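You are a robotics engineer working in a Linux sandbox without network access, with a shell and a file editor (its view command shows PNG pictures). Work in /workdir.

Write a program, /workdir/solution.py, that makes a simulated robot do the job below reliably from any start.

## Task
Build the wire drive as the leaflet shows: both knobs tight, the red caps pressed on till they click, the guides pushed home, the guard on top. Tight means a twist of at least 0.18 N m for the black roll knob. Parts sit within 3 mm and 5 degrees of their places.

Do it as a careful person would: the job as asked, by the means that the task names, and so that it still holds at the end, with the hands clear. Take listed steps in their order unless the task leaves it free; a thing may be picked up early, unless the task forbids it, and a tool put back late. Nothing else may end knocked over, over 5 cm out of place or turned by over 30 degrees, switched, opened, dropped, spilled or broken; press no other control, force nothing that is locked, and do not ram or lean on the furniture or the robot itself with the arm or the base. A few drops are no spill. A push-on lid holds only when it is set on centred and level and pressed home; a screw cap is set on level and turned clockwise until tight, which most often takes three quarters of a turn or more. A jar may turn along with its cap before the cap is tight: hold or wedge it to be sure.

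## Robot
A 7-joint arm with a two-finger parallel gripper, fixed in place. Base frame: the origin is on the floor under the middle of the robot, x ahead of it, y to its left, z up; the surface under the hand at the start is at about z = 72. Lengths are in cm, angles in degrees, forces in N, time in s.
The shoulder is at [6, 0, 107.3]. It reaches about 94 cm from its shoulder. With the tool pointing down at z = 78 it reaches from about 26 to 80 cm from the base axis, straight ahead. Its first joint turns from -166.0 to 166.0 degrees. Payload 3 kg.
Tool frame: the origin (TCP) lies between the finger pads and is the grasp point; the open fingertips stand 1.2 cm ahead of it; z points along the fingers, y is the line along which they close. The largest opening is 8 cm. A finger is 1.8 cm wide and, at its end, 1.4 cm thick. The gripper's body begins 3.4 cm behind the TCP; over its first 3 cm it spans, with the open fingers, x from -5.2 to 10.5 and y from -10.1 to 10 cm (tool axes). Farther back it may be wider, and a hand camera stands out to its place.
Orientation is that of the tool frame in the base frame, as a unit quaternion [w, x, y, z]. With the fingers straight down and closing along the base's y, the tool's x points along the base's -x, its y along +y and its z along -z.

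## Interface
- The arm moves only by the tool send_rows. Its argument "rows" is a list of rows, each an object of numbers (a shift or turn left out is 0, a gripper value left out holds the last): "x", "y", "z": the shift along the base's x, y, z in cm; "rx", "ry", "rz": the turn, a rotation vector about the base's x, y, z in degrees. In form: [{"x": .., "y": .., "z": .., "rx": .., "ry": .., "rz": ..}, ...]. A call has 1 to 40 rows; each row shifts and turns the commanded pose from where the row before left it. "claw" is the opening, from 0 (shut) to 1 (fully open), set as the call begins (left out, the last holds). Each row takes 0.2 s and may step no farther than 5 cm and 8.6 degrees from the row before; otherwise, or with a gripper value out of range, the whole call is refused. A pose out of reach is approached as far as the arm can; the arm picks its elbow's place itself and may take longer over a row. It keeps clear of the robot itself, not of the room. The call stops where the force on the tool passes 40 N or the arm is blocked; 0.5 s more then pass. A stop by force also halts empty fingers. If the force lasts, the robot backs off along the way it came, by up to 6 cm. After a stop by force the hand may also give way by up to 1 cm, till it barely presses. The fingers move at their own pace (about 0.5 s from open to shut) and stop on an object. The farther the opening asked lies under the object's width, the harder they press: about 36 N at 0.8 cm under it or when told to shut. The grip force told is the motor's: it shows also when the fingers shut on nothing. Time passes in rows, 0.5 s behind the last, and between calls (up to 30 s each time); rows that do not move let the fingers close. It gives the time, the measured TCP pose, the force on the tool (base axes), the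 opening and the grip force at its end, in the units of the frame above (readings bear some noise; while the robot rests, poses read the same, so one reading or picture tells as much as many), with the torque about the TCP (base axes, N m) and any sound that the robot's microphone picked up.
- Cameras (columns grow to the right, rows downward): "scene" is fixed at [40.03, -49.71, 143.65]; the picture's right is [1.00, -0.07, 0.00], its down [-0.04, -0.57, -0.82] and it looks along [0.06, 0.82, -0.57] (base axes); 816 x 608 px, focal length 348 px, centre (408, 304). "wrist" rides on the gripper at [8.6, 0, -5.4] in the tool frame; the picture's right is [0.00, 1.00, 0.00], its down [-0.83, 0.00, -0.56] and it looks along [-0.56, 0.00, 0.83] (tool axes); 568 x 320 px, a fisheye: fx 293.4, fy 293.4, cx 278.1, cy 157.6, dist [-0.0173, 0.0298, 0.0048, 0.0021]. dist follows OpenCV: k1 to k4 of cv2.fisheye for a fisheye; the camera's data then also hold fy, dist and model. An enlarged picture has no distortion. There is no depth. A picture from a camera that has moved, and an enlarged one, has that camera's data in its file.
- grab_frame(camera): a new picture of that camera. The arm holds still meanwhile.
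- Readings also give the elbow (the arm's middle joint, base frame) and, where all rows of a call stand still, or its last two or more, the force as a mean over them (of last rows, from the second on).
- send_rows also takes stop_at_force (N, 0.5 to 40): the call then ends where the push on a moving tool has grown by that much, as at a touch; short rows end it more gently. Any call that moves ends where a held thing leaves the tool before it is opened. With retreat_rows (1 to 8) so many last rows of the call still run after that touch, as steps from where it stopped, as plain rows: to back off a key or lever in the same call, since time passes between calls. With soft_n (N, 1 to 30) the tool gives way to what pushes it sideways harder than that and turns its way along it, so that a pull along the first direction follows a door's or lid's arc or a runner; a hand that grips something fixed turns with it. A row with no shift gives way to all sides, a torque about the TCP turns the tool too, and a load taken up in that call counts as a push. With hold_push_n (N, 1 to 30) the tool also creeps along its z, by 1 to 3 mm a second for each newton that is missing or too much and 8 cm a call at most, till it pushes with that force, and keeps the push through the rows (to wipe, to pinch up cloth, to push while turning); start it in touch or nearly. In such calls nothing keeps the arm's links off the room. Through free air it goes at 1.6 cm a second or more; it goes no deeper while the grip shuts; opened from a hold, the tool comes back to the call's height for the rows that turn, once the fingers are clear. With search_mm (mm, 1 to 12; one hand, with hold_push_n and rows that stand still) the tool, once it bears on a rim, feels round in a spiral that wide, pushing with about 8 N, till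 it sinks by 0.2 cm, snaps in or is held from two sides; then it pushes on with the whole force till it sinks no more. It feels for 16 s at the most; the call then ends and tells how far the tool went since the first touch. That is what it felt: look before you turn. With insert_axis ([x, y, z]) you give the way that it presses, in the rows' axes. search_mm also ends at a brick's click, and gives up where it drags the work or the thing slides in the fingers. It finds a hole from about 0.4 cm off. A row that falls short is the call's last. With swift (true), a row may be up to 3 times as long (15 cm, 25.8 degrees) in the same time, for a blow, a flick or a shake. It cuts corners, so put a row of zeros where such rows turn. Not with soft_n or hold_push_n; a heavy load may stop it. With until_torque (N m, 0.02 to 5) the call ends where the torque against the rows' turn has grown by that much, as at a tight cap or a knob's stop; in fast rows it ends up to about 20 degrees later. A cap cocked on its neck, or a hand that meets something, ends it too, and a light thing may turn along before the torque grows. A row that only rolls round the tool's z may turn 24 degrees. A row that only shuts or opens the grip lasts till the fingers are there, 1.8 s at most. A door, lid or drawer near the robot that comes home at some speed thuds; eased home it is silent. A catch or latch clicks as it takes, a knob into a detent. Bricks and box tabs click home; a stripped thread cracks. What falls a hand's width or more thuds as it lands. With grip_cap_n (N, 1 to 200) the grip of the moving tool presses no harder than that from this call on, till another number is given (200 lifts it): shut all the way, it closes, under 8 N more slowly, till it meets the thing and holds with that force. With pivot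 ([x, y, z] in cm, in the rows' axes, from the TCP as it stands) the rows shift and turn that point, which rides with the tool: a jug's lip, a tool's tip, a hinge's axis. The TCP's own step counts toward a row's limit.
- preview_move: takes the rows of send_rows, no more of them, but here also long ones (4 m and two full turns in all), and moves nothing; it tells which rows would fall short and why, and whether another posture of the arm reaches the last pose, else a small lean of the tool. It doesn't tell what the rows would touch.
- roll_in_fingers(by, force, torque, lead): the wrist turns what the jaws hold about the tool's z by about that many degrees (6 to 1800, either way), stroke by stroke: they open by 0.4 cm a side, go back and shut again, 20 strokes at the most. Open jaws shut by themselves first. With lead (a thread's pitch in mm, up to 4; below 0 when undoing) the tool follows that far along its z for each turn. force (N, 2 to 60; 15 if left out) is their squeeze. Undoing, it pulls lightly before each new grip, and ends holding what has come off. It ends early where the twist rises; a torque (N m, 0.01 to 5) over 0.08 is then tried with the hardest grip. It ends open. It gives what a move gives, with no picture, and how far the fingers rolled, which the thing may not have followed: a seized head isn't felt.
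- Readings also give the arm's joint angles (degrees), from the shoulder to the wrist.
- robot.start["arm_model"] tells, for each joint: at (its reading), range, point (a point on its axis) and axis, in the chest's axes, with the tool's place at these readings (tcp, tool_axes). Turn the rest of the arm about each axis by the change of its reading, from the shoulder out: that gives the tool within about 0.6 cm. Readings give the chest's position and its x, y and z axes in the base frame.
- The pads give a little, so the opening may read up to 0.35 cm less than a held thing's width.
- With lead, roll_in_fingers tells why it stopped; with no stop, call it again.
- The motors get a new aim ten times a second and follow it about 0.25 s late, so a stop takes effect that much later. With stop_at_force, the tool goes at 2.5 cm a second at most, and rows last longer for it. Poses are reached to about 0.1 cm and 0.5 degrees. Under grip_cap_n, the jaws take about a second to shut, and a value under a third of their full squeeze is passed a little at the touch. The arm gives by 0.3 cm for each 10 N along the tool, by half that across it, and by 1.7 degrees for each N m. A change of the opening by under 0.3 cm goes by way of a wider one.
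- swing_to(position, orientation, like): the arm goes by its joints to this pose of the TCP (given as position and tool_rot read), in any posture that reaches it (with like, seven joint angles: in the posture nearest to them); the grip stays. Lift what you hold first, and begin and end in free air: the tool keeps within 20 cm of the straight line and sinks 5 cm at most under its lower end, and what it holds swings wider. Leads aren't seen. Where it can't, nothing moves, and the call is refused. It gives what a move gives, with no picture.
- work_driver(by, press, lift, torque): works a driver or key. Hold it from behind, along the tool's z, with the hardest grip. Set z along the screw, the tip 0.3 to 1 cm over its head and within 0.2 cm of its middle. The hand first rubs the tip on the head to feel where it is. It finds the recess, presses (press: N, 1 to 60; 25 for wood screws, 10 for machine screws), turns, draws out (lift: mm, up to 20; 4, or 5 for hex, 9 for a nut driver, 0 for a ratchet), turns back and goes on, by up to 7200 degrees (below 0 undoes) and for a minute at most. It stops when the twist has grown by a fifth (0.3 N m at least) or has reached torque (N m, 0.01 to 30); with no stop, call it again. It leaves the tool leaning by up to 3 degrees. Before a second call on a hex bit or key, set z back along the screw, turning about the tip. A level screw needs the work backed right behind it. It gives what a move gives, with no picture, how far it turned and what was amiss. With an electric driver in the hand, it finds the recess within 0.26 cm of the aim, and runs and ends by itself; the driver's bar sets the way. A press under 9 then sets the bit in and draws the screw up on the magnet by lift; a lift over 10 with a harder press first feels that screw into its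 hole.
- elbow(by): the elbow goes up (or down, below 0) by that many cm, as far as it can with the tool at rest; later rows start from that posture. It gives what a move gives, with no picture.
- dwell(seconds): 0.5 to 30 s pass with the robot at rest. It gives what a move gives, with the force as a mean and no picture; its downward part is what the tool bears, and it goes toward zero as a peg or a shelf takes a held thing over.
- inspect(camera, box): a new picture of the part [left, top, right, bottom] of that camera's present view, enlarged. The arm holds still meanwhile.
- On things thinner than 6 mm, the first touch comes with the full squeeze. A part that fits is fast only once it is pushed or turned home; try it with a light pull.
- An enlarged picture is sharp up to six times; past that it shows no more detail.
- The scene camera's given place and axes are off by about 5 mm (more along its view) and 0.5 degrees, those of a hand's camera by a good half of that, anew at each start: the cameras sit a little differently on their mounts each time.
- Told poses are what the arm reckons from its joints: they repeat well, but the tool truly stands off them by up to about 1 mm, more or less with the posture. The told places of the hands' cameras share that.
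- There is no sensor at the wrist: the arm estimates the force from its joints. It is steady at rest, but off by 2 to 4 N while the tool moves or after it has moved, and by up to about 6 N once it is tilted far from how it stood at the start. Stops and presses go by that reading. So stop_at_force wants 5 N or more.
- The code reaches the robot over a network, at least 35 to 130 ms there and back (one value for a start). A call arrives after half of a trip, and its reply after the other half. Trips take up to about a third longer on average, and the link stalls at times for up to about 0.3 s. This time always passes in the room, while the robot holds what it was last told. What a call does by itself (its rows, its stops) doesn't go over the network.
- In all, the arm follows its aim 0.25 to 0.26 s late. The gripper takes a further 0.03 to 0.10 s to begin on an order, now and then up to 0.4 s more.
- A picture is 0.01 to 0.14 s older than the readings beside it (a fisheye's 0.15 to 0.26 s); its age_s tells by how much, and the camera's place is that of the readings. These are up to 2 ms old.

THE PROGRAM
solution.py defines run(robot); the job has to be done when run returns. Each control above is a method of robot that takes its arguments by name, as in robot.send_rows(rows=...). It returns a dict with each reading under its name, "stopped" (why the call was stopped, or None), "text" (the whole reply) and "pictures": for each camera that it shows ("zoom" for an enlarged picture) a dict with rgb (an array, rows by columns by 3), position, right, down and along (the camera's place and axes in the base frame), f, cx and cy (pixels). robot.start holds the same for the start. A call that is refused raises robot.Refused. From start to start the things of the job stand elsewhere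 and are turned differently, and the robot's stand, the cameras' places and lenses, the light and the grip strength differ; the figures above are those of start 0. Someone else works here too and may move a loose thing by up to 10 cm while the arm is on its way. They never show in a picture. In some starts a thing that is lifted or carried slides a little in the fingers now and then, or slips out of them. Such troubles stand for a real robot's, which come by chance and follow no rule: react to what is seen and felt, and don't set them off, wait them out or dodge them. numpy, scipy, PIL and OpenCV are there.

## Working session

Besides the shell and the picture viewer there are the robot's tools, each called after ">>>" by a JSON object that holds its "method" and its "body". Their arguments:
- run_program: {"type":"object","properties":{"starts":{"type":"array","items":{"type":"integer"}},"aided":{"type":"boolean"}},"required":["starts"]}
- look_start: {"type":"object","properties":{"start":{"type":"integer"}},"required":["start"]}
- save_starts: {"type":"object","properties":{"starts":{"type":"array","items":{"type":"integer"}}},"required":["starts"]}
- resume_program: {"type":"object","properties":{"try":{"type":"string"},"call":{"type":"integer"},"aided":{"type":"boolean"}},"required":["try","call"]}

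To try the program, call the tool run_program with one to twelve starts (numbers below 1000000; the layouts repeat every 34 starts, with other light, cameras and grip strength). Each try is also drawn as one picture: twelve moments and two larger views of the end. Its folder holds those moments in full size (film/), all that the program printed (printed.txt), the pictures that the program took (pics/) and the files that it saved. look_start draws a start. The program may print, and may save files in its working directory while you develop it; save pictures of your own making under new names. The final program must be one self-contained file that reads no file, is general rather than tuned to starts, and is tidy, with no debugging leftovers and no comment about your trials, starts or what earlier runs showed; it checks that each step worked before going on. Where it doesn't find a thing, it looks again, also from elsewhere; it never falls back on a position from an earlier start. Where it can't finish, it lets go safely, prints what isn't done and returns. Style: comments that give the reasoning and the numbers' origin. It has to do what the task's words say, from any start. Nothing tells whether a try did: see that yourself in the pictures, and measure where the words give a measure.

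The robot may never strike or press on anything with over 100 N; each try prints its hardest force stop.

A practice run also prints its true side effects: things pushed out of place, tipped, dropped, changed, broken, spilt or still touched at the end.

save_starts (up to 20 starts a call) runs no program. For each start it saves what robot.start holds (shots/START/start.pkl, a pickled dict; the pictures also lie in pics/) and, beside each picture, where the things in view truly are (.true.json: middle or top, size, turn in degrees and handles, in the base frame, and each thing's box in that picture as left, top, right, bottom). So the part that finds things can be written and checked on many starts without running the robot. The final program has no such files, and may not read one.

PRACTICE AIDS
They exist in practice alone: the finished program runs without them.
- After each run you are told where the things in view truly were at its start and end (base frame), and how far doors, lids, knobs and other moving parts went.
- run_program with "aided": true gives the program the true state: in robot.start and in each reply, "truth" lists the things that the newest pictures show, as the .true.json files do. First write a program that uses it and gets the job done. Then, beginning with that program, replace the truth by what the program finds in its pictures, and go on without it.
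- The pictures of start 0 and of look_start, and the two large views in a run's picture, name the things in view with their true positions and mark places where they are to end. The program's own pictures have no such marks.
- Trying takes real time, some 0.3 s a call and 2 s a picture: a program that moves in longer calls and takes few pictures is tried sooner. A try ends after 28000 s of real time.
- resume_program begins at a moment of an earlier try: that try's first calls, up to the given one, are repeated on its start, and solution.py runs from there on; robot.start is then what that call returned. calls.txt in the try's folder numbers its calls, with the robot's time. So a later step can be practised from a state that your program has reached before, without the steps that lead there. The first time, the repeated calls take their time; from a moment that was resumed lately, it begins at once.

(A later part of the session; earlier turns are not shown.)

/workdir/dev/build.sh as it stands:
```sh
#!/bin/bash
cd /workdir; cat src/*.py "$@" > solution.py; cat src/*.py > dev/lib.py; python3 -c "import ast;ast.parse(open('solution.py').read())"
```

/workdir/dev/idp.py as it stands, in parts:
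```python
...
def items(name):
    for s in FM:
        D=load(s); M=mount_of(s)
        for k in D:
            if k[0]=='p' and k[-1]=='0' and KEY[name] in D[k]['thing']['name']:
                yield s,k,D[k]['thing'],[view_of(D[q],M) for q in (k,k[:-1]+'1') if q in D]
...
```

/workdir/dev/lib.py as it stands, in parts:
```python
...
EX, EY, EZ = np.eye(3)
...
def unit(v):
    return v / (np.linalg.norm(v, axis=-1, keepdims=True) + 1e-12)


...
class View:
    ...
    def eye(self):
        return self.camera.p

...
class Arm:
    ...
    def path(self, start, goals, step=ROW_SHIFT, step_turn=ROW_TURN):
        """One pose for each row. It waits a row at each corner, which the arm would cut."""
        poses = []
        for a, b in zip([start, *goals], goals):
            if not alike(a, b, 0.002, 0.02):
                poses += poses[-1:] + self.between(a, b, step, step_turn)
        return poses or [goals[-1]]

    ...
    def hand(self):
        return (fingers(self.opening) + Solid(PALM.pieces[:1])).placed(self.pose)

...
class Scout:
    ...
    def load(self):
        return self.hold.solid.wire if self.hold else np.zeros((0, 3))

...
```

>>> {"method": "run_program", "body": {"starts": [1045,2016]}}

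```text
start 1045: the program ran to its end; ended at 3 s after 5 calls; force stops 1, the hardest at 40 N; side effects: none; picture: runs/039_start1045/film.png
truly, at the start (base frame, cm): wire drive housing middle [19.0, 58.5, 78.1], turned 0.0 degrees; brass thrust washer middle [-7.7, 45.5, 74.2], turned 0.0 degrees; blue drive roll middle [-10.6, 39.2, 72.6], turned 49.0 degrees; black pressure roll middle [34.1, 72.2, 72.6], turned -7.0 degrees; brass thrust washer middle [0.7, 45.5, 74.2], turned 0.0 degrees; blue drive roll middle [5.8, 56.7, 73.5], turned -1.0 degrees; black pressure roll middle [32.3, 53.5, 73.5], turned 97.0 degrees; white inlet guide middle [-7.3, 65.6, 73.9], turned 90.0 degrees; brass outlet guide middle [41.4, 51.6, 73.9], turned -90.0 degrees; brass guide block middle [13.4, 42.8, 73.9], turned -9.0 degrees; amber guard middle [41.5, 62.5, 75.2], turned 0.0 degrees; black roll knob middle [6.1, 41.3, 73.4], turned 97.0 degrees; red axle cap middle [17.4, 37.5, 72.7], turned 61.0 degrees; black roll knob middle [7.5, 65.5, 73.4], turned 23.0 degrees; red axle cap middle [32.6, 39.1, 72.7], turned -123.0 degrees; roll board middle [-3.5, 55.5, 73.3], turned 0.0 degrees
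truly, at the end (base frame, cm): wire drive housing middle [19.0, 58.5, 78.1], turned 0.0 degrees; brass thrust washer middle [-7.7, 45.5, 74.2], turned 0.0 degrees; blue drive roll middle [-10.6, 39.2, 72.6], turned 49.0 degrees; black pressure roll middle [34.1, 72.2, 72.6], turned -7.0 degrees; brass thrust washer middle [0.7, 45.5, 74.2], turned 0.0 degrees; blue drive roll middle [5.8, 56.7, 73.5], turned -1.0 degrees; black pressure roll middle [32.3, 53.5, 73.5], turned 97.0 degrees; white inlet guide middle [-7.3, 65.6, 73.9], turned 90.0 degrees; brass outlet guide middle [41.4, 51.6, 73.9], turned -90.0 degrees; brass guide block middle [13.4, 42.8, 73.9], turned -9.0 degrees; amber guard middle [41.5, 62.5, 75.2], turned 0.0 degrees; black roll knob middle [6.1, 41.3, 73.4], turned 97.0 degrees; red axle cap middle [17.4, 37.5, 72.7], turned 61.0 degrees; black roll knob middle [7.5, 65.5, 73.4], turned 23.0 degrees; red axle cap middle [32.6, 39.1, 72.7], turned -123.0 degrees
start 0.0 [55.1, -45.2, 53.1, 138.4, 35.8, 75.9, 88.3] [-13.67, 36.05, 109.52] [-10.19, -11.69, 133.1] None | []
every row is in reach
swing (0, 0, 190) 1.9 [70.8, -51.9, 53.1, 124.5, 13.1, 79.1, 88.1] [-23.92, 30.22, 122.37] [-7.4, -18.4, 130.71] the arm was blocked; the commanded pose is now the measured one | ['the forearm leant on something, up to 141 N']
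swing (0, 0, 190) 3.1 [69.5, -53.7, 51.8, 123.0, 15.0, 79.4, 85.5] [-24.04, 30.41, 124.33] [-7.9, -18.69, 130.08] the force on the tool passed its limit at 40 N (the readings are from after the stop); the commanded pose is now the measured one | ['the forearm leant on something, up to 26 N']
refused (15, 45, 112) it found no way there; nothing moved 2.6
refused (15, 50, 145) it found no way there; nothing moved 1.5

start 2016: the program ran to its end; ended at 5 s after 5 calls; force stops 1, the hardest at 40 N; side effects: none; picture: runs/039_start2016/film.png
truly, at the start (base frame, cm): wire drive housing middle [14.3, 59.2, 78.1], turned -11.0 degrees; brass thrust washer middle [-12.7, 50.5, 74.2], turned 0.0 degrees; blue drive roll middle [-8.2, 64.1, 73.8], turned -38.0 degrees; black pressure roll middle [25.3, 76.9, 72.6], turned 9.0 degrees; brass thrust washer middle [-4.3, 50.5, 74.2], turned 0.0 degrees; blue drive roll middle [-17.4, 76.5, 72.6], turned 72.0 degrees; black pressure roll middle [36.9, 47.0, 73.5], turned 178.0 degrees; white inlet guide middle [-12.3, 70.6, 73.9], turned 90.0 degrees; brass outlet guide middle [37.0, 57.1, 73.9], turned -92.0 degrees; brass guide block middle [0.6, 46.0, 73.9], turned -171.0 degrees; amber guard middle [37.6, 68.0, 75.2], turned -2.0 degrees; black roll knob middle [4.3, 49.8, 73.3], turned 87.0 degrees; red axle cap middle [26.5, 45.7, 72.7], turned -75.0 degrees; black roll knob middle [12.0, 76.2, 73.4], turned 121.0 degrees; red axle cap middle [42.9, 43.6, 72.7], turned 70.0 degrees; folded blue t-shirt middle [-36.8, 62.6, 74.9], turned 1.0 degrees
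truly, at the end (base frame, cm): wire drive housing middle [14.3, 59.2, 78.1], turned -11.0 degrees; brass thrust washer middle [-12.7, 50.5, 74.2], turned 0.0 degrees; blue drive roll middle [-8.2, 64.1, 73.8], turned -38.0 degrees; black pressure roll middle [25.3, 76.9, 72.6], turned 9.0 degrees; brass thrust washer middle [-4.3, 50.5, 74.2], turned 0.0 degrees; blue drive roll middle [-17.4, 76.5, 72.6], turned 72.0 degrees; black pressure roll middle [36.9, 47.0, 73.5], turned 178.0 degrees; white inlet guide middle [-12.3, 70.6, 73.9], turned 90.0 degrees; brass outlet guide middle [37.0, 57.1, 73.9], turned -92.0 degrees; brass guide block middle [0.6, 46.0, 73.9], turned -171.0 degrees; amber guard middle [37.6, 68.0, 75.2], turned -2.0 degrees; black roll knob middle [4.3, 49.8, 73.3], turned 87.0 degrees; red axle cap middle [26.5, 45.7, 72.7], turned -75.0 degrees; black roll knob middle [12.0, 76.2, 73.4], turned 121.0 degrees; red axle cap middle [42.9, 43.6, 72.7], turned 70.0 degrees
start 0.0 [12.5, -53.6, 90.8, 111.0, 55.7, 77.1, 85.8] [-24.08, 50.13, 101.18] [-20.71, 2.53, 125.92] None | []
every row is in reach
swing (0, 0, 190) 3.4 [13.9, -71.9, 42.0, 80.9, 44.7, 99.8, -0.1] [-25.2, 40.18, 144.22] [-22.61, -1.4, 122.89] the force on the tool passed its limit at 40 N (the readings are from after the stop); the commanded pose is now the measured one | ['the forearm leant on something, up to 108 N', 'hardest press of base, trunk or arm so far: 67 N']
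swing (0, 0, 190) 4.9 [13.9, -71.8, 41.6, 81.0, 45.4, 98.9, -1.0] [-25.33, 40.27, 144.76] [-22.62, -1.4, 122.99] the arm was blocked; the commanded pose is now the measured one | ['the forearm leant on something, up to 42 N', 'hardest press of base, trunk or arm so far: 67 N']
refused (15, 45, 112) it found no way there; nothing moved 2.9
refused (15, 50, 145) it found no way there; nothing moved 1.1
```

```bash
cd /workdir; dev/build.sh; export OMP_NUM_THREADS=1; ls runs/039_start2016/film; python3 - <<'E'
import cv2,glob,numpy as np,json
ims=[cv2.imread(sorted(glob.glob(f'runs/039_start{s}/film/*'))[11]) for s in (1045,2016)]
print([i.shape for i in ims]); cv2.imwrite('v/g.jpg',np.hstack(ims))
import pickle
for i in list(range(34)):
    t=json.load(open(f'shots/{i}/pics/000_scene.true.json'))
    t=t if isinstance(t,list) else t.get('things',t)
    if i==0: print(str(t)[:300])
    print(i,[(x['name'][:12],x.get('middle'),x.get('turn')) for x in t if any(w in x['name'] for w in('shirt','offcut','shelf','roll board'))])
E
```

```text
00_0s.png
01_0s.png
02_0s.png
03_0s.png
04_0s.png
05_0s.png
06_5s.png
07_5s.png
08_5s.png
09_5s.png
10_5s.png
11_5s.png
[(400, 640, 3), (400, 640, 3)]
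[{'name': 'wire drive housing', 'centre': [55.1, 27.3, 78.1], 'size': [17.0, 17.8, 12.2], 'yaw': -44.0, 'tilt': 0, 'foot_top_z': [72.0, 84.2], 'box': [398, 312, 468, 383]}, {'name': 'brass thrust washer', 'centre': [26.4, 37.4, 74.2], 'size': [2.8, 2.8, 0.4], 'yaw': -45.0, 'tilt': 0, 'foot_top_z': [
0 [('folded blue ', None, None)]
1 [('roll board', None, None)]
2 [('roll board', None, None)]
3 []
4 [('roll board', None, None)]
5 []
6 [('roll board', None, None)]
7 []
8 [('roll board', None, None)]
9 [('roll board', None, None)]
10 [('roll board', None, None)]
11 [('folded blue ', None, None)]
12 []
13 []
14 []
15 []
16 [('roll board', None, None)]
17 []
18 []
19 []
20 [('roll board', None, None)]
21 []
22 [('roll board', None, None)]
23 [('roll board', None, None)]
24 [('roll board', None, None)]
25 [('roll board', None, None)]
26 []
27 []
28 [('roll board', None, None)]
29 [('roll board', None, None)]
30 [('roll board', None, None)]
31 []
32 []
33 [('roll board', None, None)]
```

View /workdir/v/g.jpg

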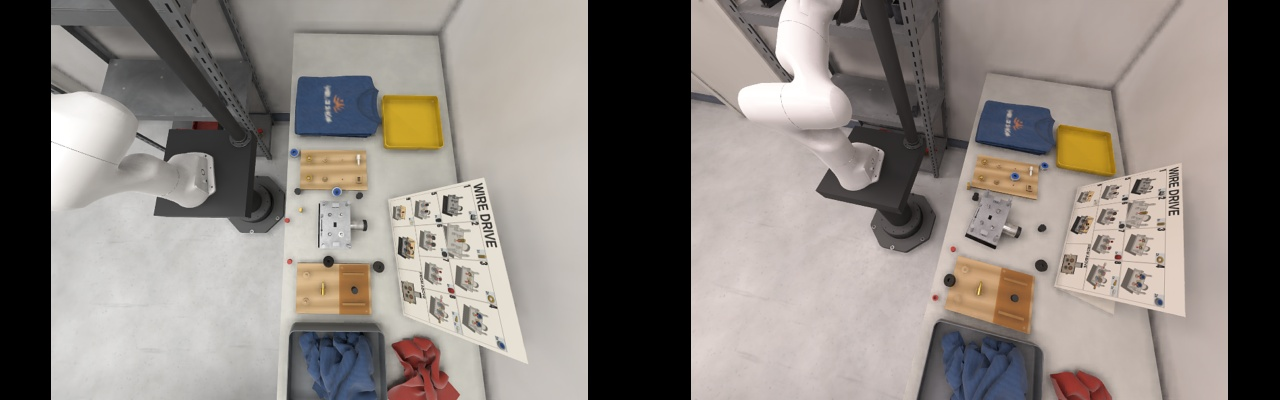

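```bash
cd /workdir; export OMP_NUM_THREADS=1; cat > /tmp/t2.py <<'E'
import sys; sys.path.insert(0,'/workdir/dev')
from off import *
import json
out={}
for i in list(range(34))+list(range(2000,2060))+[1045,195,1079]:
    t=json.load(open(f'shots/{i}/pics/000_scene.true.json'))+json.load(open(f'shots/{i}/pics/000_wrist.true.json'))
    rb=[x for x in t if x['name']=='roll board']; sh=[x for x in t if 'shirt' in x['name']]
    s=pickle.load(open(f'shots/{i}/start.pkl','rb')); p=s['pictures']['scene']
    if rb: out.setdefault(i%34,[]).append(('rb',i,rb[0]['centre'][:2],rb[0]['yaw']))
    if sh: out.setdefault(i%34,[]).append(('sh',i,sh[0]['centre'][:2],sh[0]['yaw']))
for k in sorted(out): print(k,out[k][:3])
E
python3 /tmp/t2.py
```

```text
Traceback (most recent call last):
  File "/tmp/t2.py", line 6, in <module>
    t=json.load(open(f'shots/{i}/pics/000_scene.true.json'))+json.load(open(f'shots/{i}/pics/000_wrist.true.json'))
      ~~~~~~~~~~~~~~~~~~~~~~~~~~~~~~~~~~~~~~~~~~~~~~~~~~~~~~^~~~~~~~~~~~~~~~~~~~~~~~~~~~~~~~~~~~~~~~~~~~~~~~~~~~~~~
TypeError: unsupported operand type(s) for +: 'dict' and 'dict'
```

```bash
cd /workdir; export OMP_NUM_THREADS=1; sed -i "s/t=json.load(open(f'shots\/{i}\/pics\/000_scene.true.json'))+json.load(open(f'shots\/{i}\/pics\/000_wrist.true.json'))/t=[x for c in ('scene','wrist') for x in json.load(open(f'shots\/{i}\/pics\/000_{c}.true.json'))['things']]/" /tmp/t2.py; python3 /tmp/t2.py
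```

```text
0 [('sh', 0, [18.3, 63.2], -44.0), ('rb', 2006, [36.5, 41.6], -45.0)]
1 [('rb', 1, [30.4, 61.6], -42.0), ('rb', 2041, [30.5, 61.6], -42.0)]
2 [('rb', 2, [31.6, 37.9], -48.0), ('rb', 2008, [31.6, 37.9], -48.0)]
4 [('rb', 4, [0.6, 51.3], -3.0), ('rb', 2044, [0.6, 51.3], -3.0)]
6 [('rb', 6, [0.8, 58.0], -3.0), ('rb', 2046, [0.8, 58.0], -3.0)]
8 [('rb', 8, [1.5, 50.5], 0.0), ('rb', 2014, [1.5, 50.5], 0.0)]
9 [('rb', 9, [50.9, 47.9], -45.0), ('rb', 2049, [50.9, 47.9], -45.0)]
10 [('rb', 10, [-8.5, 60.5], 0.0), ('sh', 2016, [-36.8, 62.6], 1.0)]
11 [('sh', 11, [-26.8, 52.7], 1.0), ('rb', 2017, [1.5, 50.5], 0.0), ('rb', 2051, [1.5, 50.5], 0.0)]
12 [('sh', 2052, [-26.8, 52.7], 1.0)]
13 [('rb', 2019, [40.3, 45.3], -45.0), ('sh', 2053, [21.8, 66.8], -44.0)]
14 [('rb', 2020, [7.8, 53.6], 1.0), ('rb', 2054, [7.8, 53.6], 1.0)]
15 [('rb', 2021, [6.7, 55.7], 3.0)]
16 [('rb', 16, [29.7, 62.9], -45.0), ('rb', 2056, [29.7, 62.9], -45.0)]
17 [('rb', 2057, [2.2, 52.7], 4.0)]
18 [('rb', 2024, [36.8, 41.7], -45.0), ('rb', 2058, [36.8, 41.7], -45.0)]
19 [('rb', 2025, [1.5, 50.5], 0.0)]
20 [('rb', 20, [6.5, 55.5], 0.0), ('rb', 2026, [6.5, 55.5], 0.0)]
22 [('rb', 22, [50.9, 48.8], -45.0)]
23 [('rb', 23, [3.3, 58.5], 6.0), ('rb', 2029, [3.3, 58.5], 6.0)]
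24 [('rb', 24, [-3.5, 65.5], 0.0), ('rb', 2030, [-3.5, 65.5], 0.0)]
25 [('rb', 25, [-3.5, 55.5], 0.0), ('rb', 1045, [-3.5, 55.5], 0.0), ('rb', 1079, [-3.5, 55.5], 0.0)]
26 [('sh', 2032, [-22.5, 56.6], 0.0)]
27 [('rb', 2033, [-8.5, 50.5], 0.0)]
28 [('rb', 28, [-3.5, 50.5], 0.0), ('rb', 2000, [-3.5, 50.5], 0.0)]
29 [('rb', 29, [-3.3, 52.7], 2.0), ('rb', 2035, [-3.3, 52.7], 2.0)]
30 [('rb', 30, [36.8, 55.9], -45.0)]
32 [('rb', 2004, [47.0, 51.0], -53.0)]
33 [('rb', 33, [29.8, 42.3], -47.0)]
```

```bash
cd /workdir; export OMP_NUM_THREADS=1; cat > /tmp/t3.py <<'E'
import pickle,numpy as np,cv2,sys
ims=[]
U=eval(sys.argv[1])
for i,rb in ((1045,(-3.5,55.5)),(2016,(-8.5,60.5)),(24,(-3.5,65.5)),(195,(-3.5,55.5)),(2033,(-8.5,50.5)),(1079,(-3.5,55.5))):
    s=pickle.load(open(f'shots/{i}/start.pkl','rb')); p=s['pictures']['scene']; print(i,p['position'])
    im=(255*(p['rgb'][...,::-1]/255.)**.7).astype(np.uint8).copy()
    def px(q):
        d=np.array(q)-p['position']; z=d@p['along']; return (int(p['cx']+p['f']*(d@p['right'])/z),int(p['cy']+p['f']*(d@p['down'])/z))
    for z in range(0,140,10):
        cv2.circle(im,px([rb[0]+U[0],rb[1]+U[1],z]),2,(0,255,0),-1)
        if z>70: cv2.circle(im,px([-17.5,16.5,z-6]),2,(0,0,255),-1)
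    ims.append(im[:450,:640])
cv2.imwrite('v/g.jpg',np.vstack([np.hstack(ims[:3]),np.hstack(ims[3:])]))
E
python3 /tmp/t3.py "(-30,-31)"
```

```text
1045 [ 21.93  50.   143.51]
2016 [ 39.85  49.96 143.54]
24 [ 39.86  50.02 143.53]
195 [ 21.97  49.88 143.52]
2033 [ 39.83  50.05 127.55]
1079 [  5.07  64.87 127.54]
```

View /workdir/v/g.jpg

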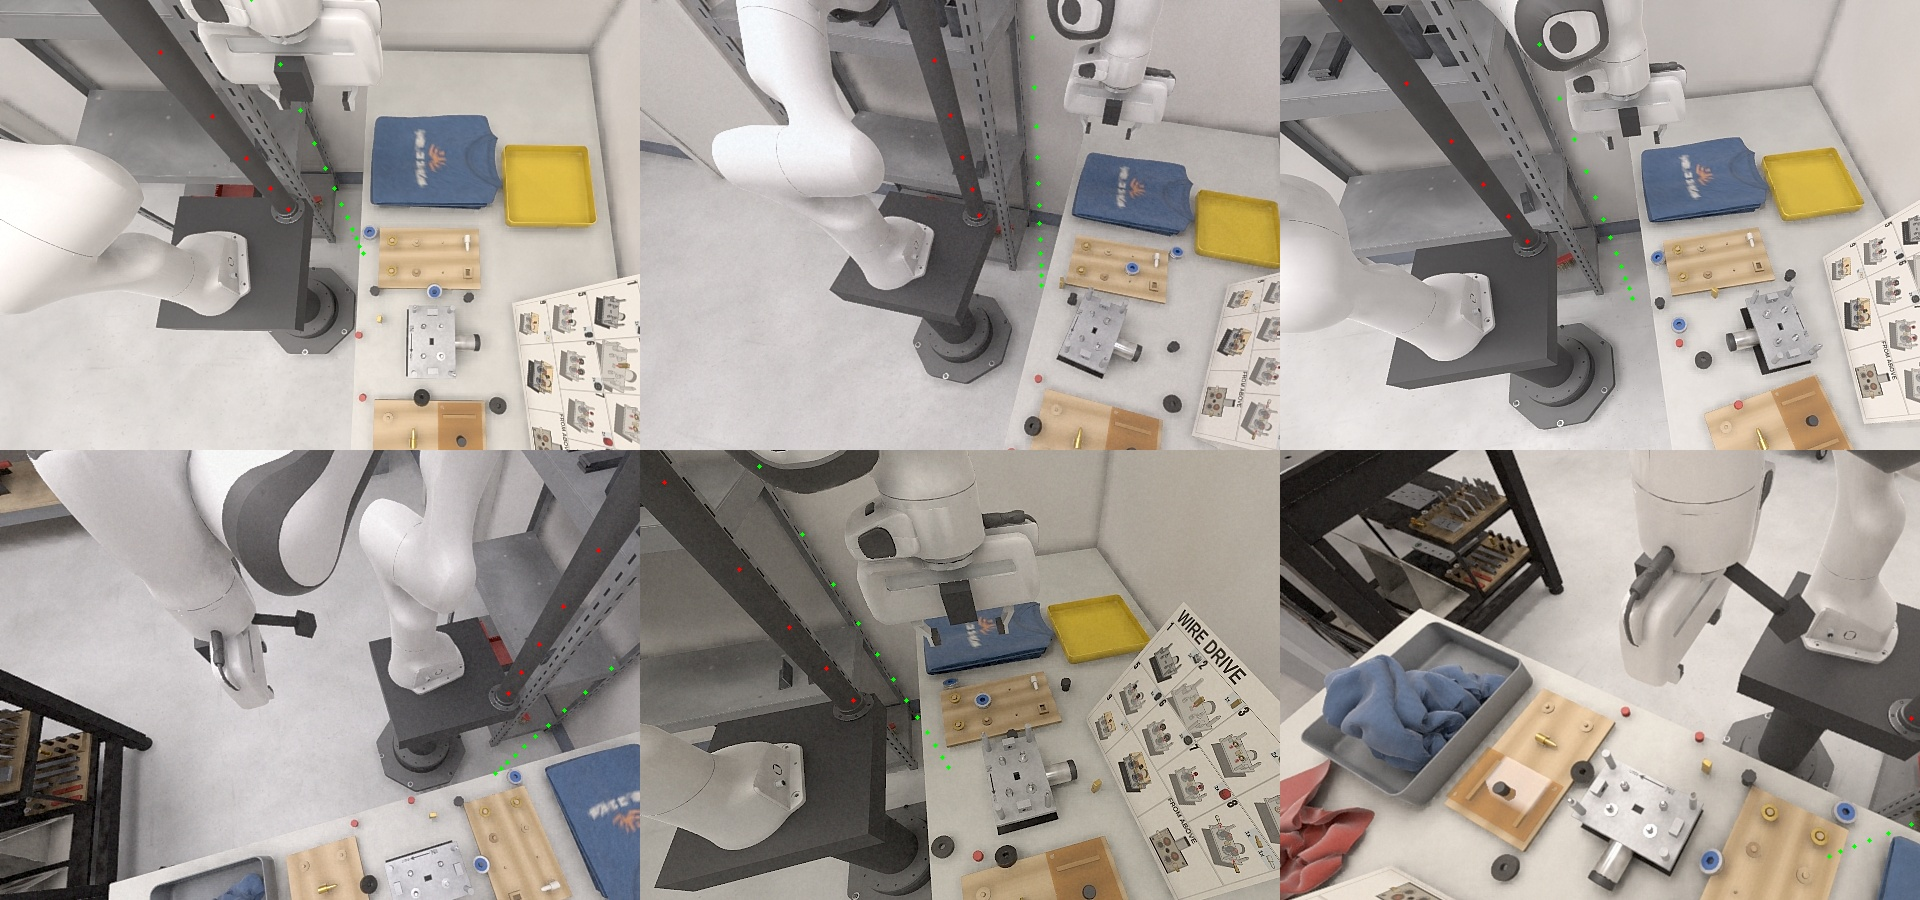

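```bash
cd /workdir; export OMP_NUM_THREADS=1; python3 - <<'E'
import pickle,numpy as np,cv2
np.set_printoptions(suppress=True,precision=1)
def ray(i,u,v):
    p=pickle.load(open(f'shots/{i}/start.pkl','rb'))['pictures']['scene']
    r=np.array(p['along'])+np.array(p['right'])*(u-p['cx'])/p['f']+np.array(p['down'])*(v-p['cy'])/p['f']
    return np.array(p['position']),r/np.linalg.norm(r)
for i,rb,u in ((1045,(-3.5,55.5),(332,240)),(2016,(-8.5,60.5),(373,268)),(24,(-3.5,65.5),(320,293)),(195,(-3.5,55.5),(497,295)),(2033,(-8.5,50.5),(272,318))):
    c,r=ray(i,*u); f=c-r*c[2]/r[2]; print(i,f,f[:2]-rb)
ims=[]
for i in list(range(34))+list(range(2000,2060)):
    p=pickle.load(open(f'shots/{i}/start.pkl','rb'))['pictures']['scene']
    d=np.array([-17.5,16.5,158])-p['position']; z=d@p['along']; u,v=p['cx']+p['f']*(d@p['right'])/z,p['cy']+p['f']*(d@p['down'])/z
    if z>0 and 10<u<800 and 5<v<600:
        print('head in',i,p['position'],round(u),round(v))
        im=(255*(p['rgb'][...,::-1]/255.)**.6).astype(np.uint8)
        M=np.array([[4,0,250-4*u],[0,4,200-4*v]]); im=cv2.warpAffine(im,M,(500,600),flags=cv2.INTER_CUBIC)
        def px(q):
            d=np.array(q)-p['position']; z=d@p['along']; return tuple(int(a) for a in M@[p['cx']+p['f']*(d@p['right'])/z,p['cy']+p['f']*(d@p['down'])/z,1])
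        for z in range(140,171,5): cv2.circle(im,px([-17.5,16.5,z]),3,(0,255,0),-1); cv2.putText(im,str(z),px([-17.5,16.5,z]),0,.5,(0,255,255))
        cv2.putText(im,str(i),(5,20),0,.7,(0,0,255),2)
        ims.append(im)
cv2.imwrite('v/g.jpg',np.hstack(ims[:4]))
E
```

```text
1045 [-41.5   6.8   0. ] [-38.  -48.7]
2016 [-45.9  11.    0. ] [-37.4 -49.5]
24 [-39.3  18.4   0. ] [-35.8 -47.1]
195 [-40.6   9.5   0. ] [-37.1 -46. ]
2033 [-42.7   1.7   0. ] [-34.2 -48.8]
head in 30 [ 22.  -64.7 143.7] 220 25
head in 2020 [ 39.8 -49.8 143.7] 401 19
head in 2036 [ 39.9 -49.7 143.7] 287 11
```

View /workdir/v/g.jpg

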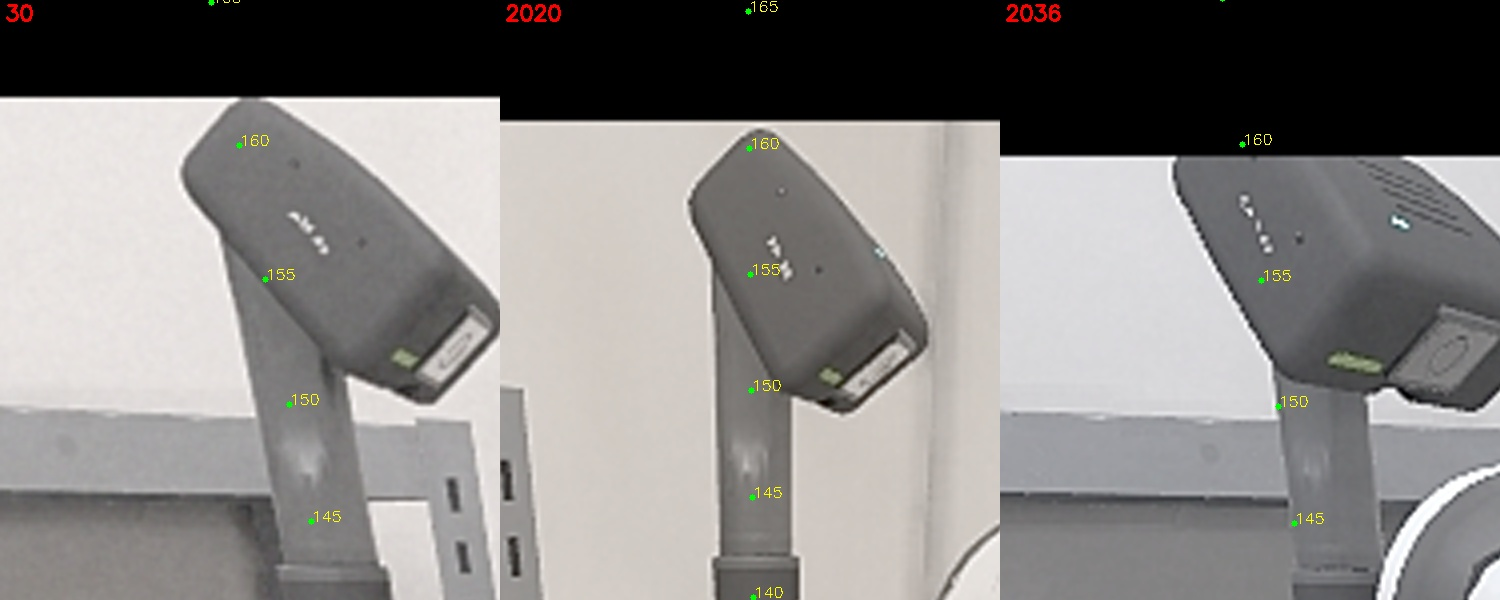

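```bash
cd /workdir; export OMP_NUM_THREADS=1; cat > dev/links.py <<'E'
import sys; sys.path.insert(0,'/workdir/dev')
from off import *
def T(a,d,al,th):
    ca,sa,ct,st=np.cos(al),np.sin(al),np.cos(th),np.sin(th); o=0*th
    return np.moveaxis(np.array([[ct,-st,o,a+o],[st*ca,ct*ca,-sa+o,-d*sa+o],[st*sa,ct*sa,ca+o,d*ca+o],[o,o,o,o+1]]),(0,1),(-2,-1))
DH=[(0,33.3,0),(0,0,-np.pi/2),(0,31.6,np.pi/2),(8.25,0,np.pi/2),(-8.25,38.4,-np.pi/2),(0,0,np.pi/2),(8.8,0,np.pi/2)]
def frames(q):
    q=np.radians(np.array(q,float)*[1,1,1,-1,1,-1,1]+[0,0,0,0,0,180,45])
    M=np.eye(4); M[:3,3]=[6,0,74]; F=[]
    for i,(a,d,al) in enumerate(DH): M=M@T(a,d,al,q[...,i]); F.append(M)
    F.append(M@T(0,20.7,0,-np.pi/4+0*q[...,0])); return F
def seg(a,b,r,n=5): return np.c_[np.linspace(a,b,n),np.full(n,r)]
# link index -> spheres (link frame); the tool frame here has x towards the camera
BALLS={2:seg([0,0,-22],[0,0,-7],6.2),3:np.vstack([seg([0,0,-8],[0,0,7],5.8),seg([-2,3,4],[-8.25,12,0],5.8,4)]),
 4:np.vstack([seg([0,0,-26],[0,0,-21],5.8,3),seg([0,3,-19],[0,6,-16],4.5,2),seg([0,8,-15],[0,9,-4],3.0,6),seg([-2,9.5,0],[2,9.5,0],3.6,2),seg([0,6,0],[0,7.5,0],5.2,2)]),
 5:np.vstack([seg([0,0,-3],[0,0,1],5.0,2),seg([4,0,0],[8.8,0,0],5,2),seg([8.8,3.5,0],[8.8,-4,0],4.8,3)]),
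 7:np.vstack([seg([0,0,-14],[0,0,-10],5,2),seg([0,-7,-6],[0,7,-6],3.8),seg([0,-4,0],[0,4,0],1.8,3),seg([5,0,-9],[9,0,-6],2.5,2)])}
def balls(q):
    F=frames(q); return np.concatenate([np.concatenate([(F[k][...,None,:3,:3]@b[:,:3,None])[...,0]+F[k][...,None,:3,3],np.broadcast_to(b[:,3:],F[k].shape[:-2]+(len(b),1))],-1) for k,b in BALLS.items()],-2)
NAMES=[k+1 for k,b in BALLS.items() for _ in b]
def boxd(p,lo,hi):
    d=np.maximum(np.array(lo)-p,p-np.array(hi)); return np.linalg.norm(np.maximum(d,0),axis=-1)+np.minimum(d.max(-1),0)
def mast(b):
    p=b[...,:3]; r=np.linalg.norm(p[...,:2]-[-17.5,16.5],axis=-1)-2.3; h=p[...,2]-155
    return np.minimum(np.where(h>0,np.hypot(np.maximum(r,0),h),r),boxd(p,[-20,11,150],[-9,22,160]))-b[...,3]
if __name__=='__main__':
  for name,q in (('1045 start',[55.1,-45.2,53.1,138.4,35.8,75.9,88.3]),('1045 elbow',[57.6,-43.1,51.6,138.6,33.7,74.5,90.1]),('2016 start',[12.5,-53.6,90.8,111.0,55.7,77.1,85.8]),('2016 elbow',[12.5,-50.7,92.3,111.3,53.2,74.9,87.1]),
    ('flop limit',[20.4,-76.4,62.2,134.2,63.9,105.1,30.8]),('flop limit2',[-4.1,-76.4,76.8,115.3,52.6,101.9,-74.7]),('2026 limit',[149.0,-10.9,-27.3,124.5,-5.7,65.4,4.7]),
    ('1045 b130 free',[27.7,-77.1,64.6,118.3,65.7,104.8,-46.9]),('1045 b140',[28.7,-76.9,64.7,118.5,65.8,104.9,-47.0]),('2016 b140',[35.4,-81.1,63.0,117.8,68.5,108.8,-48.2]),
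    ('1045 swing',[70.8,-51.9,53.1,124.5,13.1,79.1,88.1]),('1045 swing2',[69.5,-53.7,51.8,123.0,15.0,79.4,85.5]),('2016 swing',[13.9,-71.9,42.0,80.9,44.7,99.8,-0.1])):
    F=frames(q); b=balls(q); m=mast(b); i=m.argmin(); low=b[:,0]-b[:,3]; j=low.argmin(); k=np.where(b[:,1]<16,low,0).argmin()
    print(name,'tcp',F[7][:3,3].round(1),'elbow',F[3][:3,3].round(1),'wrist',F[4][:3,3].round(1),'| mast',m[i].round(1),NAMES[i],b[i,2].round(),'| xmin',low[j].round(1),b[j,1:3].round(),NAMES[j],'| y<16',low[k].round(1),b[k,1:3].round(),NAMES[k])
E
python3 dev/links.py
```

```text
1045 start tcp [-13.6  36.  109.5] elbow [-10.2 -11.8 133.1] wrist [-13.9  27.2 130.2] | mast -1.4 5 134.0 | xmin -27.0 [ 27. 128.] 5 | y<16 -25.5 [ 15. 133.] 5
1045 elbow tcp [-13.7  36.  109.5] elbow [ -9.  -11.6 133.9] wrist [-13.7  27.2 130.2] | mast -1.6 5 134.0 | xmin -26.8 [ 28. 132.] 5 | y<16 -24.9 [ 15. 134.] 5
2016 start tcp [-24.   50.2 101.2] elbow [-20.7   2.5 126. ] wrist [-24.6  41.4 121.9] | mast -0.3 4 128.0 | xmin -37.7 [ 42. 120.] 5 | y<16 -32.3 [ 16. 128.] 4
2016 elbow tcp [-24.   50.2 101.2] elbow [-19.9   2.7 127.1] wrist [-24.5  41.4 121.9] | mast -1.1 4 129.0 | xmin -37.6 [ 41. 120.] 5 | y<16 -31.6 [ 16. 129.] 4
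flop limit tcp [-10.2  38.8 107.2] elbow [-24.5  -3.6 118.5] wrist [-12.3  32.4 128.7] | mast -2.6 5 125.0 | xmin -33.1 [ -1. 112.] 4 | y<16 -33.1 [ -1. 112.] 4
flop limit2 tcp [ -0.6  48.1 102.7] elbow [-23.6  10.2 116.6] wrist [-10.2  46.5 122.9] | mast -2.3 4 121.0 | xmin -31.1 [ 12. 109.] 4 | y<16 -31.1 [ 12. 109.] 4
2026 limit tcp [-19.   43.2 110.4] elbow [  6.9   3.9 139.7] wrist [-14.1  35.9 131.1] | mast 0.5 5 137.0 | xmin -28.9 [ 40. 116.] 8 | y<16 -5.6 [ -0. 140.] 4
1045 b130 free tcp [-26.1  38.3 110.5] elbow [-24.   -7.4 117.8] wrist [-27.2  29.5 131.1] | mast 6.0 5 126.0 | xmin -40.3 [ 30. 133.] 5 | y<16 -39.5 [ 15. 127.] 5
1045 b140 tcp [-26.7  37.7 110.4] elbow [-23.9  -7.9 117.9] wrist [-27.6  29.  131.1] | mast 6.3 5 126.0 | xmin -40.7 [ 29. 133.] 5 | y<16 -40.0 [ 15. 127.] 5
2016 b140 tcp [-32.3  32.2 110.5] elbow [-23.2 -11.8 115.9] wrist [-32.   23.3 131.2] | mast 7.9 6 131.0 | xmin -45.2 [ 24. 129.] 5 | y<16 -43.4 [ 15. 128.] 5
1045 swing tcp [-23.9  30.3 122.4] elbow [ -7.4 -18.4 130.7] wrist [-26.5  14.9 138.6] | mast 1.0 6 139.0 | xmin -38.9 [ 11. 136.] 5 | y<16 -38.9 [ 11. 136.] 5
1045 swing2 tcp [-24.1  30.4 124.4] elbow [ -7.9 -18.8 130.1] wrist [-26.3  14.5 140.1] | mast 0.8 6 141.0 | xmin -38.8 [ 11. 138.] 5 | y<16 -38.8 [ 11. 138.] 5
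2016 swing tcp [-25.4  40.1 144.2] elbow [-22.6  -1.4 122.9] wrist [-33.4  21.2 153.2] | mast 6.9 4 118.0 | xmin -46.5 [ 22. 151.] 5 | y<16 -42.9 [ 15. 141.] 5
```

```bash
cd /workdir; export OMP_NUM_THREADS=1 OPENBLAS_NUM_THREADS=1; nproc
sed -i 's/\[-17.5,16.5\]/[-16.3,16.7]/; s/\[-20,11,150\],\[-9,22,160\]/[-19.5,10.5,149.5],[-7.5,23,160.5]/' dev/links.py
cat > /tmp/rrt.py <<'E'
import sys; sys.path.insert(0,'/workdir/dev')
from links import *
N=np.array(NAMES)
LO=np.array([-150,-90,-150,20,-150,-15,-190.]); HI=np.array([150,90,150,160,150,120,105.])
BODY=np.vstack([seg([6,0,78],[6,0,107],9,5),seg([6,0,107],[6,0,107],13,1)])
def parts(q,X):
    b=balls(q); m=mast(b).min(-1)
    sh=(boxd(b[...,:3],[-200,-200,0],[X,23,151])-b[...,3]).min(-1)
    far=b[...,N>=5,:]; hand=b[...,N>=6,:]; up=b[...,N==3,:]
    s1=(np.linalg.norm(far[...,:,None,:3]-BODY[:,:3],axis=-1)-far[...,:,None,3]-BODY[:,3]).min((-1,-2))
    s2=(np.linalg.norm(hand[...,:,None,:3]-up[...,None,:,:3],axis=-1)-hand[...,:,None,3]-up[...,None,:,3]).min((-1,-2))
    room=np.minimum.reduce([(b[...,2]-b[...,3]).min(-1)-99,65-(b[...,1]+b[...,3]).max(-1),(b[...,0]-b[...,3]).min(-1)+46,(b[...,1]-b[...,3]).min(-1)+40,(185-b[...,2]-b[...,3]).min(-1)])
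    return m,sh,np.minimum(s1,s2),room
def ok(q,X,M):
    m,sh,s,room=parts(q,X); return (m>M)&(sh>0)&(s>2)&(room>0)&(q>LO).all(-1)&(q<HI).all(-1)
W=np.array([1.2,1.3,1,1,.55,.5,.25])
def rrt(a,b,X,M,rng,tmax):
    T=[[a],[b]]; P=[[-1],[-1]]; t=time.time(); side=0
    def ext(k,q):
        A=np.array(T[k]); i=np.linalg.norm((A-q)*W,axis=1).argmin(); d=np.linalg.norm((q-A[i])*W); n=int(d/1.5)+1
        qs=A[i]+np.outer(np.arange(1,n+1)/n,q-A[i])[:40]; o=ok(qs,X,M); j=len(o) if o.all() else o.argmin()
        if j==0: return None,False
        T[k].append(qs[j-1]); P[k].append(i); return qs[j-1],j==n
    while time.time()-t<tmax:
        q=rng.uniform(LO,HI) if rng.random()<.2 else T[side][rng.integers(len(T[side]))]+rng.normal(size=7)*rng.choice([4,12])/W
        q,_=ext(side,q)
        if q is not None:
            r,done=ext(1-side,q)
            while r is not None and not done and np.linalg.norm((r-np.array(T[1-side][P[1-side][-1]]))*W)>55: r,done=ext(1-side,q)
            if done:
                def back(k):
                    i=len(T[k])-1; L=[]
                    while i>=0: L.append(T[k][i]); i=P[k][i]
                    return L
                return np.array(back(0)[::-1]+back(1)[1:])
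        side=0 if rng.random()<.8 else 1
def free(a,b,X,M): return ok(np.linspace(a,b,int(np.linalg.norm((b-a)*W)/.8)+2),X,M).all()
def short(p,X,M,rng):
    p=list(p)
    for _ in range(600):
        if len(p)<3: break
        i,j=sorted(rng.choice(len(p)-1,2,replace=False)); a=p[i]+rng.random()*(p[i+1]-p[i]); b=p[j]+rng.random()*(p[j+1]-p[j])
        if free(a,b,X,M): p=p[:i+1]+[a,b]+p[j+1:]
        i=0
        if _%20==0:
          while i<len(p)-2:
            if free(p[i],p[i+2],X,M): del p[i+1]
            else: i+=1
    return np.array(p)
if __name__=='__main__':
    X,seed=float(sys.argv[1]),int(sys.argv[2]); rng=np.random.default_rng(seed)
    a=np.array([50,-52,55,130,40,78,88.]); b=np.array([70,-10,0,125,0,65,20.])
    for q in (a,b): print(np.round(parts(q,X),1),frames(q)[7][:3,3])
    M=1.5
    while not ok(a,X,M): a=np.array([55,-47,53,136,36,76,88.])+rng.normal(size=7)*4
    p=rrt(a,b,X,M,rng,200)
    if p is None: print(X,'none')
    else:
        p=short(p,X,M,rng); np.save(f'/tmp/p_{-X:.0f}_{seed}.npy',p); print(X,seed,'length',np.linalg.norm(np.diff(p,axis=0)*W,axis=1).sum().round())
        for q in p: F=frames(q); print(q.round(),'elbow',F[3][:3,3].round(),'wrist',F[4][:3,3].round(),'tcp',F[7][:3,3].round())
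E
for a in "-36 1" "-33 1" "-31 1" "-33 2"; do python3 /tmp/rrt.py $a > "/tmp/rrt_${a// /_}.txt" 2>&1 & done; wait; tail -n 25 /tmp/rrt_-*.txt
```

```text
1
==> /tmp/rrt_-31_1.txt <==
[ 2.3  1.  19.2  8. ] [-17.605  38.239 115.836]
[ 7.2 24.6 20.3  8.9] [ 23.007  46.727 110.401]
-31.0 none

==> /tmp/rrt_-33_1.txt <==
[ 2.3  2.9 19.2  8. ] [-17.605  38.239 115.836]
[ 7.2 26.6 20.3  8.9] [ 23.007  46.727 110.401]
-33.0 none

==> /tmp/rrt_-33_2.txt <==
[ 2.3  2.9 19.2  8. ] [-17.605  38.239 115.836]
[ 7.2 26.6 20.3  8.9] [ 23.007  46.727 110.401]
-33.0 none

==> /tmp/rrt_-36_1.txt <==
[ 2.3  5.6 19.2  8. ] [-17.605  38.239 115.836]
[ 7.2 29.6 20.3  8.9] [ 23.007  46.727 110.401]
-36.0 1 length 214.0
[ 50. -52.  55. 130.  40.  78.  88.] elbow [-13. -12. 130.] wrist [-18.  26. 135.] tcp [-18.  38. 116.]
[ 37. -57.  56. 106. -13.  81.  54.] elbow [-17.  -9. 128.] wrist [-25.  25. 145.] tcp [-10.  41. 140.]
[ 36. -57.  55. 103. -19.  80.  48.] elbow [-17.  -9. 128.] wrist [-26.  25. 147.] tcp [-10.  40. 144.]
[ 35. -59.  49.  94. -42.  71.  20.] elbow [-17.  -9. 128.] wrist [-28.  20. 153.] tcp [-13.  35. 161.]
[ 36. -60.  47.  90. -46.  68.  13.] elbow [-17.  -9. 128.] wrist [-29.  17. 155.] tcp [-15.  31. 166.]
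[ 36. -60.  46.  89. -47.  68.  11.] elbow [-17. -10. 128.] wrist [-29.  16. 156.] tcp [-16.  30. 167.]
[ 38. -60.  40.  84. -45.  72.   5.] elbow [-16. -11. 128.] wrist [-28.  10. 159.] tcp [-14.  23. 171.]
[ 41. -61.  23.  75. -31.  90. -19.] elbow [-14. -13. 129.] wrist [-23.  -3. 166.] tcp [ -4.   7. 173.]
[ 36. -55.   5.  83. -24.  96. -24.] elbow [-12. -12. 132.] wrist [ -5.  -3. 170.] tcp [ 16.   3. 167.]
[ 70. -10.   0. 125.   0.  65.  20.] elbow [  7.   2. 140.] wrist [ 20.  38. 131.] tcp [ 23.  47. 110.]
```

```bash
cd /workdir; export OMP_NUM_THREADS=1 OPENBLAS_NUM_THREADS=1; cat > /tmp/opt.py <<'E'
import sys; sys.path.insert(0,'/tmp')
from rrt import *
from scipy.optimize import least_squares,minimize
rng=np.random.default_rng(0)
def hooked(q):
    F=frames(q); e,w=F[3][:2,3],F[4][:2,3]; d=(w-e)/np.linalg.norm(w-e); m=np.array([-16.3,16.7])-e
    return d[0]*m[1]-d[1]*m[0]<8 and m@d>0
def ik(p,q0,j3):
    def f(x):
        F=frames(np.insert(x,2,j3))[7]; return np.r_[F[:3,3]-p,20*(F[:3,:3]-frames([55.1,-45.2,53.1,138.4,35.8,75.9,88.3])[7][:3,:3]).ravel()]
    r=least_squares(f,np.delete(q0,2)); return np.insert(r.x,2,j3),r.cost
import os
if not os.path.exists('/tmp/hs.npy'):
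    S=[]
    while len(S)<40:
        b,r,z=np.radians(rng.uniform(114,126)),rng.uniform(40,59),rng.uniform(98.5,109.5); p=np.array([6+r*np.cos(b),r*np.sin(b),z])
        base=np.array([55.1,-45.2,53.1,138.4,35.8,75.9,88.3]); 
        def f(x,sw):
            F=frames(x); e=F[3][:3,3]-[6,0,107.3]; w=F[4][:3,3]-[6,0,107.3]; side=unit(np.cross(EZ,w)); up=np.cross(unit(w),side)
            return np.r_[F[7][:3,3]-p,20*(F[7][:3,:3]-frames(base)[7][:3,:3]).ravel(),np.degrees(np.arctan2(e@side,e@up))-sw]
        q=base
        for sw in range(20,90,2):
            q=least_squares(f,q,args=(sw,),max_nfev=30).x
            if hooked(q) and mast(balls(q)).min()>-0.1: S.append(q); break
    np.save('/tmp/hs.npy',S)
S=np.vstack([[55.1,-45.2,53.1,138.4,35.8,75.9,88.3],[12.5,-53.6,90.8,111.0,55.7,77.1,85.8],np.load('/tmp/hs.npy')])
if __name__=='__main__':
  for q in S[:22]:
    F=frames(q); b=balls(q); print(q.round(),F[7][:3,3].round(),'mast',mast(b).min().round(1),'extent',np.where(b[:,1]-b[:,3]<20,b[:,0]-b[:,3],0).min().round(1))
E
time python3 /tmp/opt.py
```

```text
[ 55. -45.  53. 138.  36.  76.  88.] [-14.  36. 109.] mast -0.5 extent -25.9
[ 12. -54.  91. 111.  56.  77.  86.] [-24.  50. 101.] mast 0.9 extent -33.5
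[ 39. -51.  77. 139.  54.  69.  83.] [-18.  38.  99.] mast 0.1 extent -31.5
[ 10. -60.  77. 111.  58.  90.  76.] [-17.  51. 109.] mast 0.2 extent -31.5
[ 23. -52.  82. 118.  52.  79.  85.] [-22.  46. 104.] mast -0.1 extent -34.4
[ 21. -43.  95. 120.  48.  66.  93.] [-26.  45.  99.] mast 0.1 extent -35.8
[ 75. -35.  45. 143.  26.  65. 103.] [-17.  34. 107.] mast 0.1 extent -27.6
[ 12. -57.  83. 113.  57.  83.  79.] [-19.  51. 104.] mast 0.1 extent -31.5
[ 27. -61.  80. 132.  62.  78.  75.] [-16.  43.  99.] mast 0.0 extent -33.2
[ 17. -60.  77. 119.  58.  86.  76.] [-17.  48. 106.] mast -0.0 extent -31.7
[ 35. -55.  67. 126.  49.  85.  83.] [-19.  40. 109.] mast 0.2 extent -32.4
[ 30. -48.  80. 120.  48.  77.  92.] [-25.  43. 106.] mast 0.3 extent -35.6
[ 35. -52.  78. 134.  54.  72.  83.] [-19.  40. 100.] mast 0.1 extent -32.9
[ 31. -53.  79. 128.  54.  75.  84.] [-21.  42. 102.] mast 0.2 extent -34.2
[ 15. -52.  82. 109.  51.  85.  86.] [-22.  49. 109.] mast 0.2 extent -31.8
[ 23. -60.  79. 125.  59.  81.  77.] [-18.  45. 102.] mast 0.2 extent -33.9
[ 37. -53.  73. 134.  52.  76.  82.] [-18.  40. 103.] mast 0.0 extent -32.1
[ 57. -37.  61. 137.  35.  67.  97.] [-19.  36. 105.] mast 0.0 extent -29.5
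[ 11. -59.  79. 112.  57.  88.  77.] [-18.  51. 107.] mast 0.3 extent -31.4
[ 11. -55.  90. 116.  58.  76.  80.] [-20.  51.  99.] mast 0.1 extent -31.9
[ 42. -53.  67. 140.  49.  75.  80.] [-14.  38. 103.] mast -0.0 extent -29.2
[ 45. -45.  74. 141.  49.  65.  87.] [-19.  37.  99.] mast 0.2 extent -31.0
real	0m7.595s
user	0m7.424s
sys	0m0.073s
```

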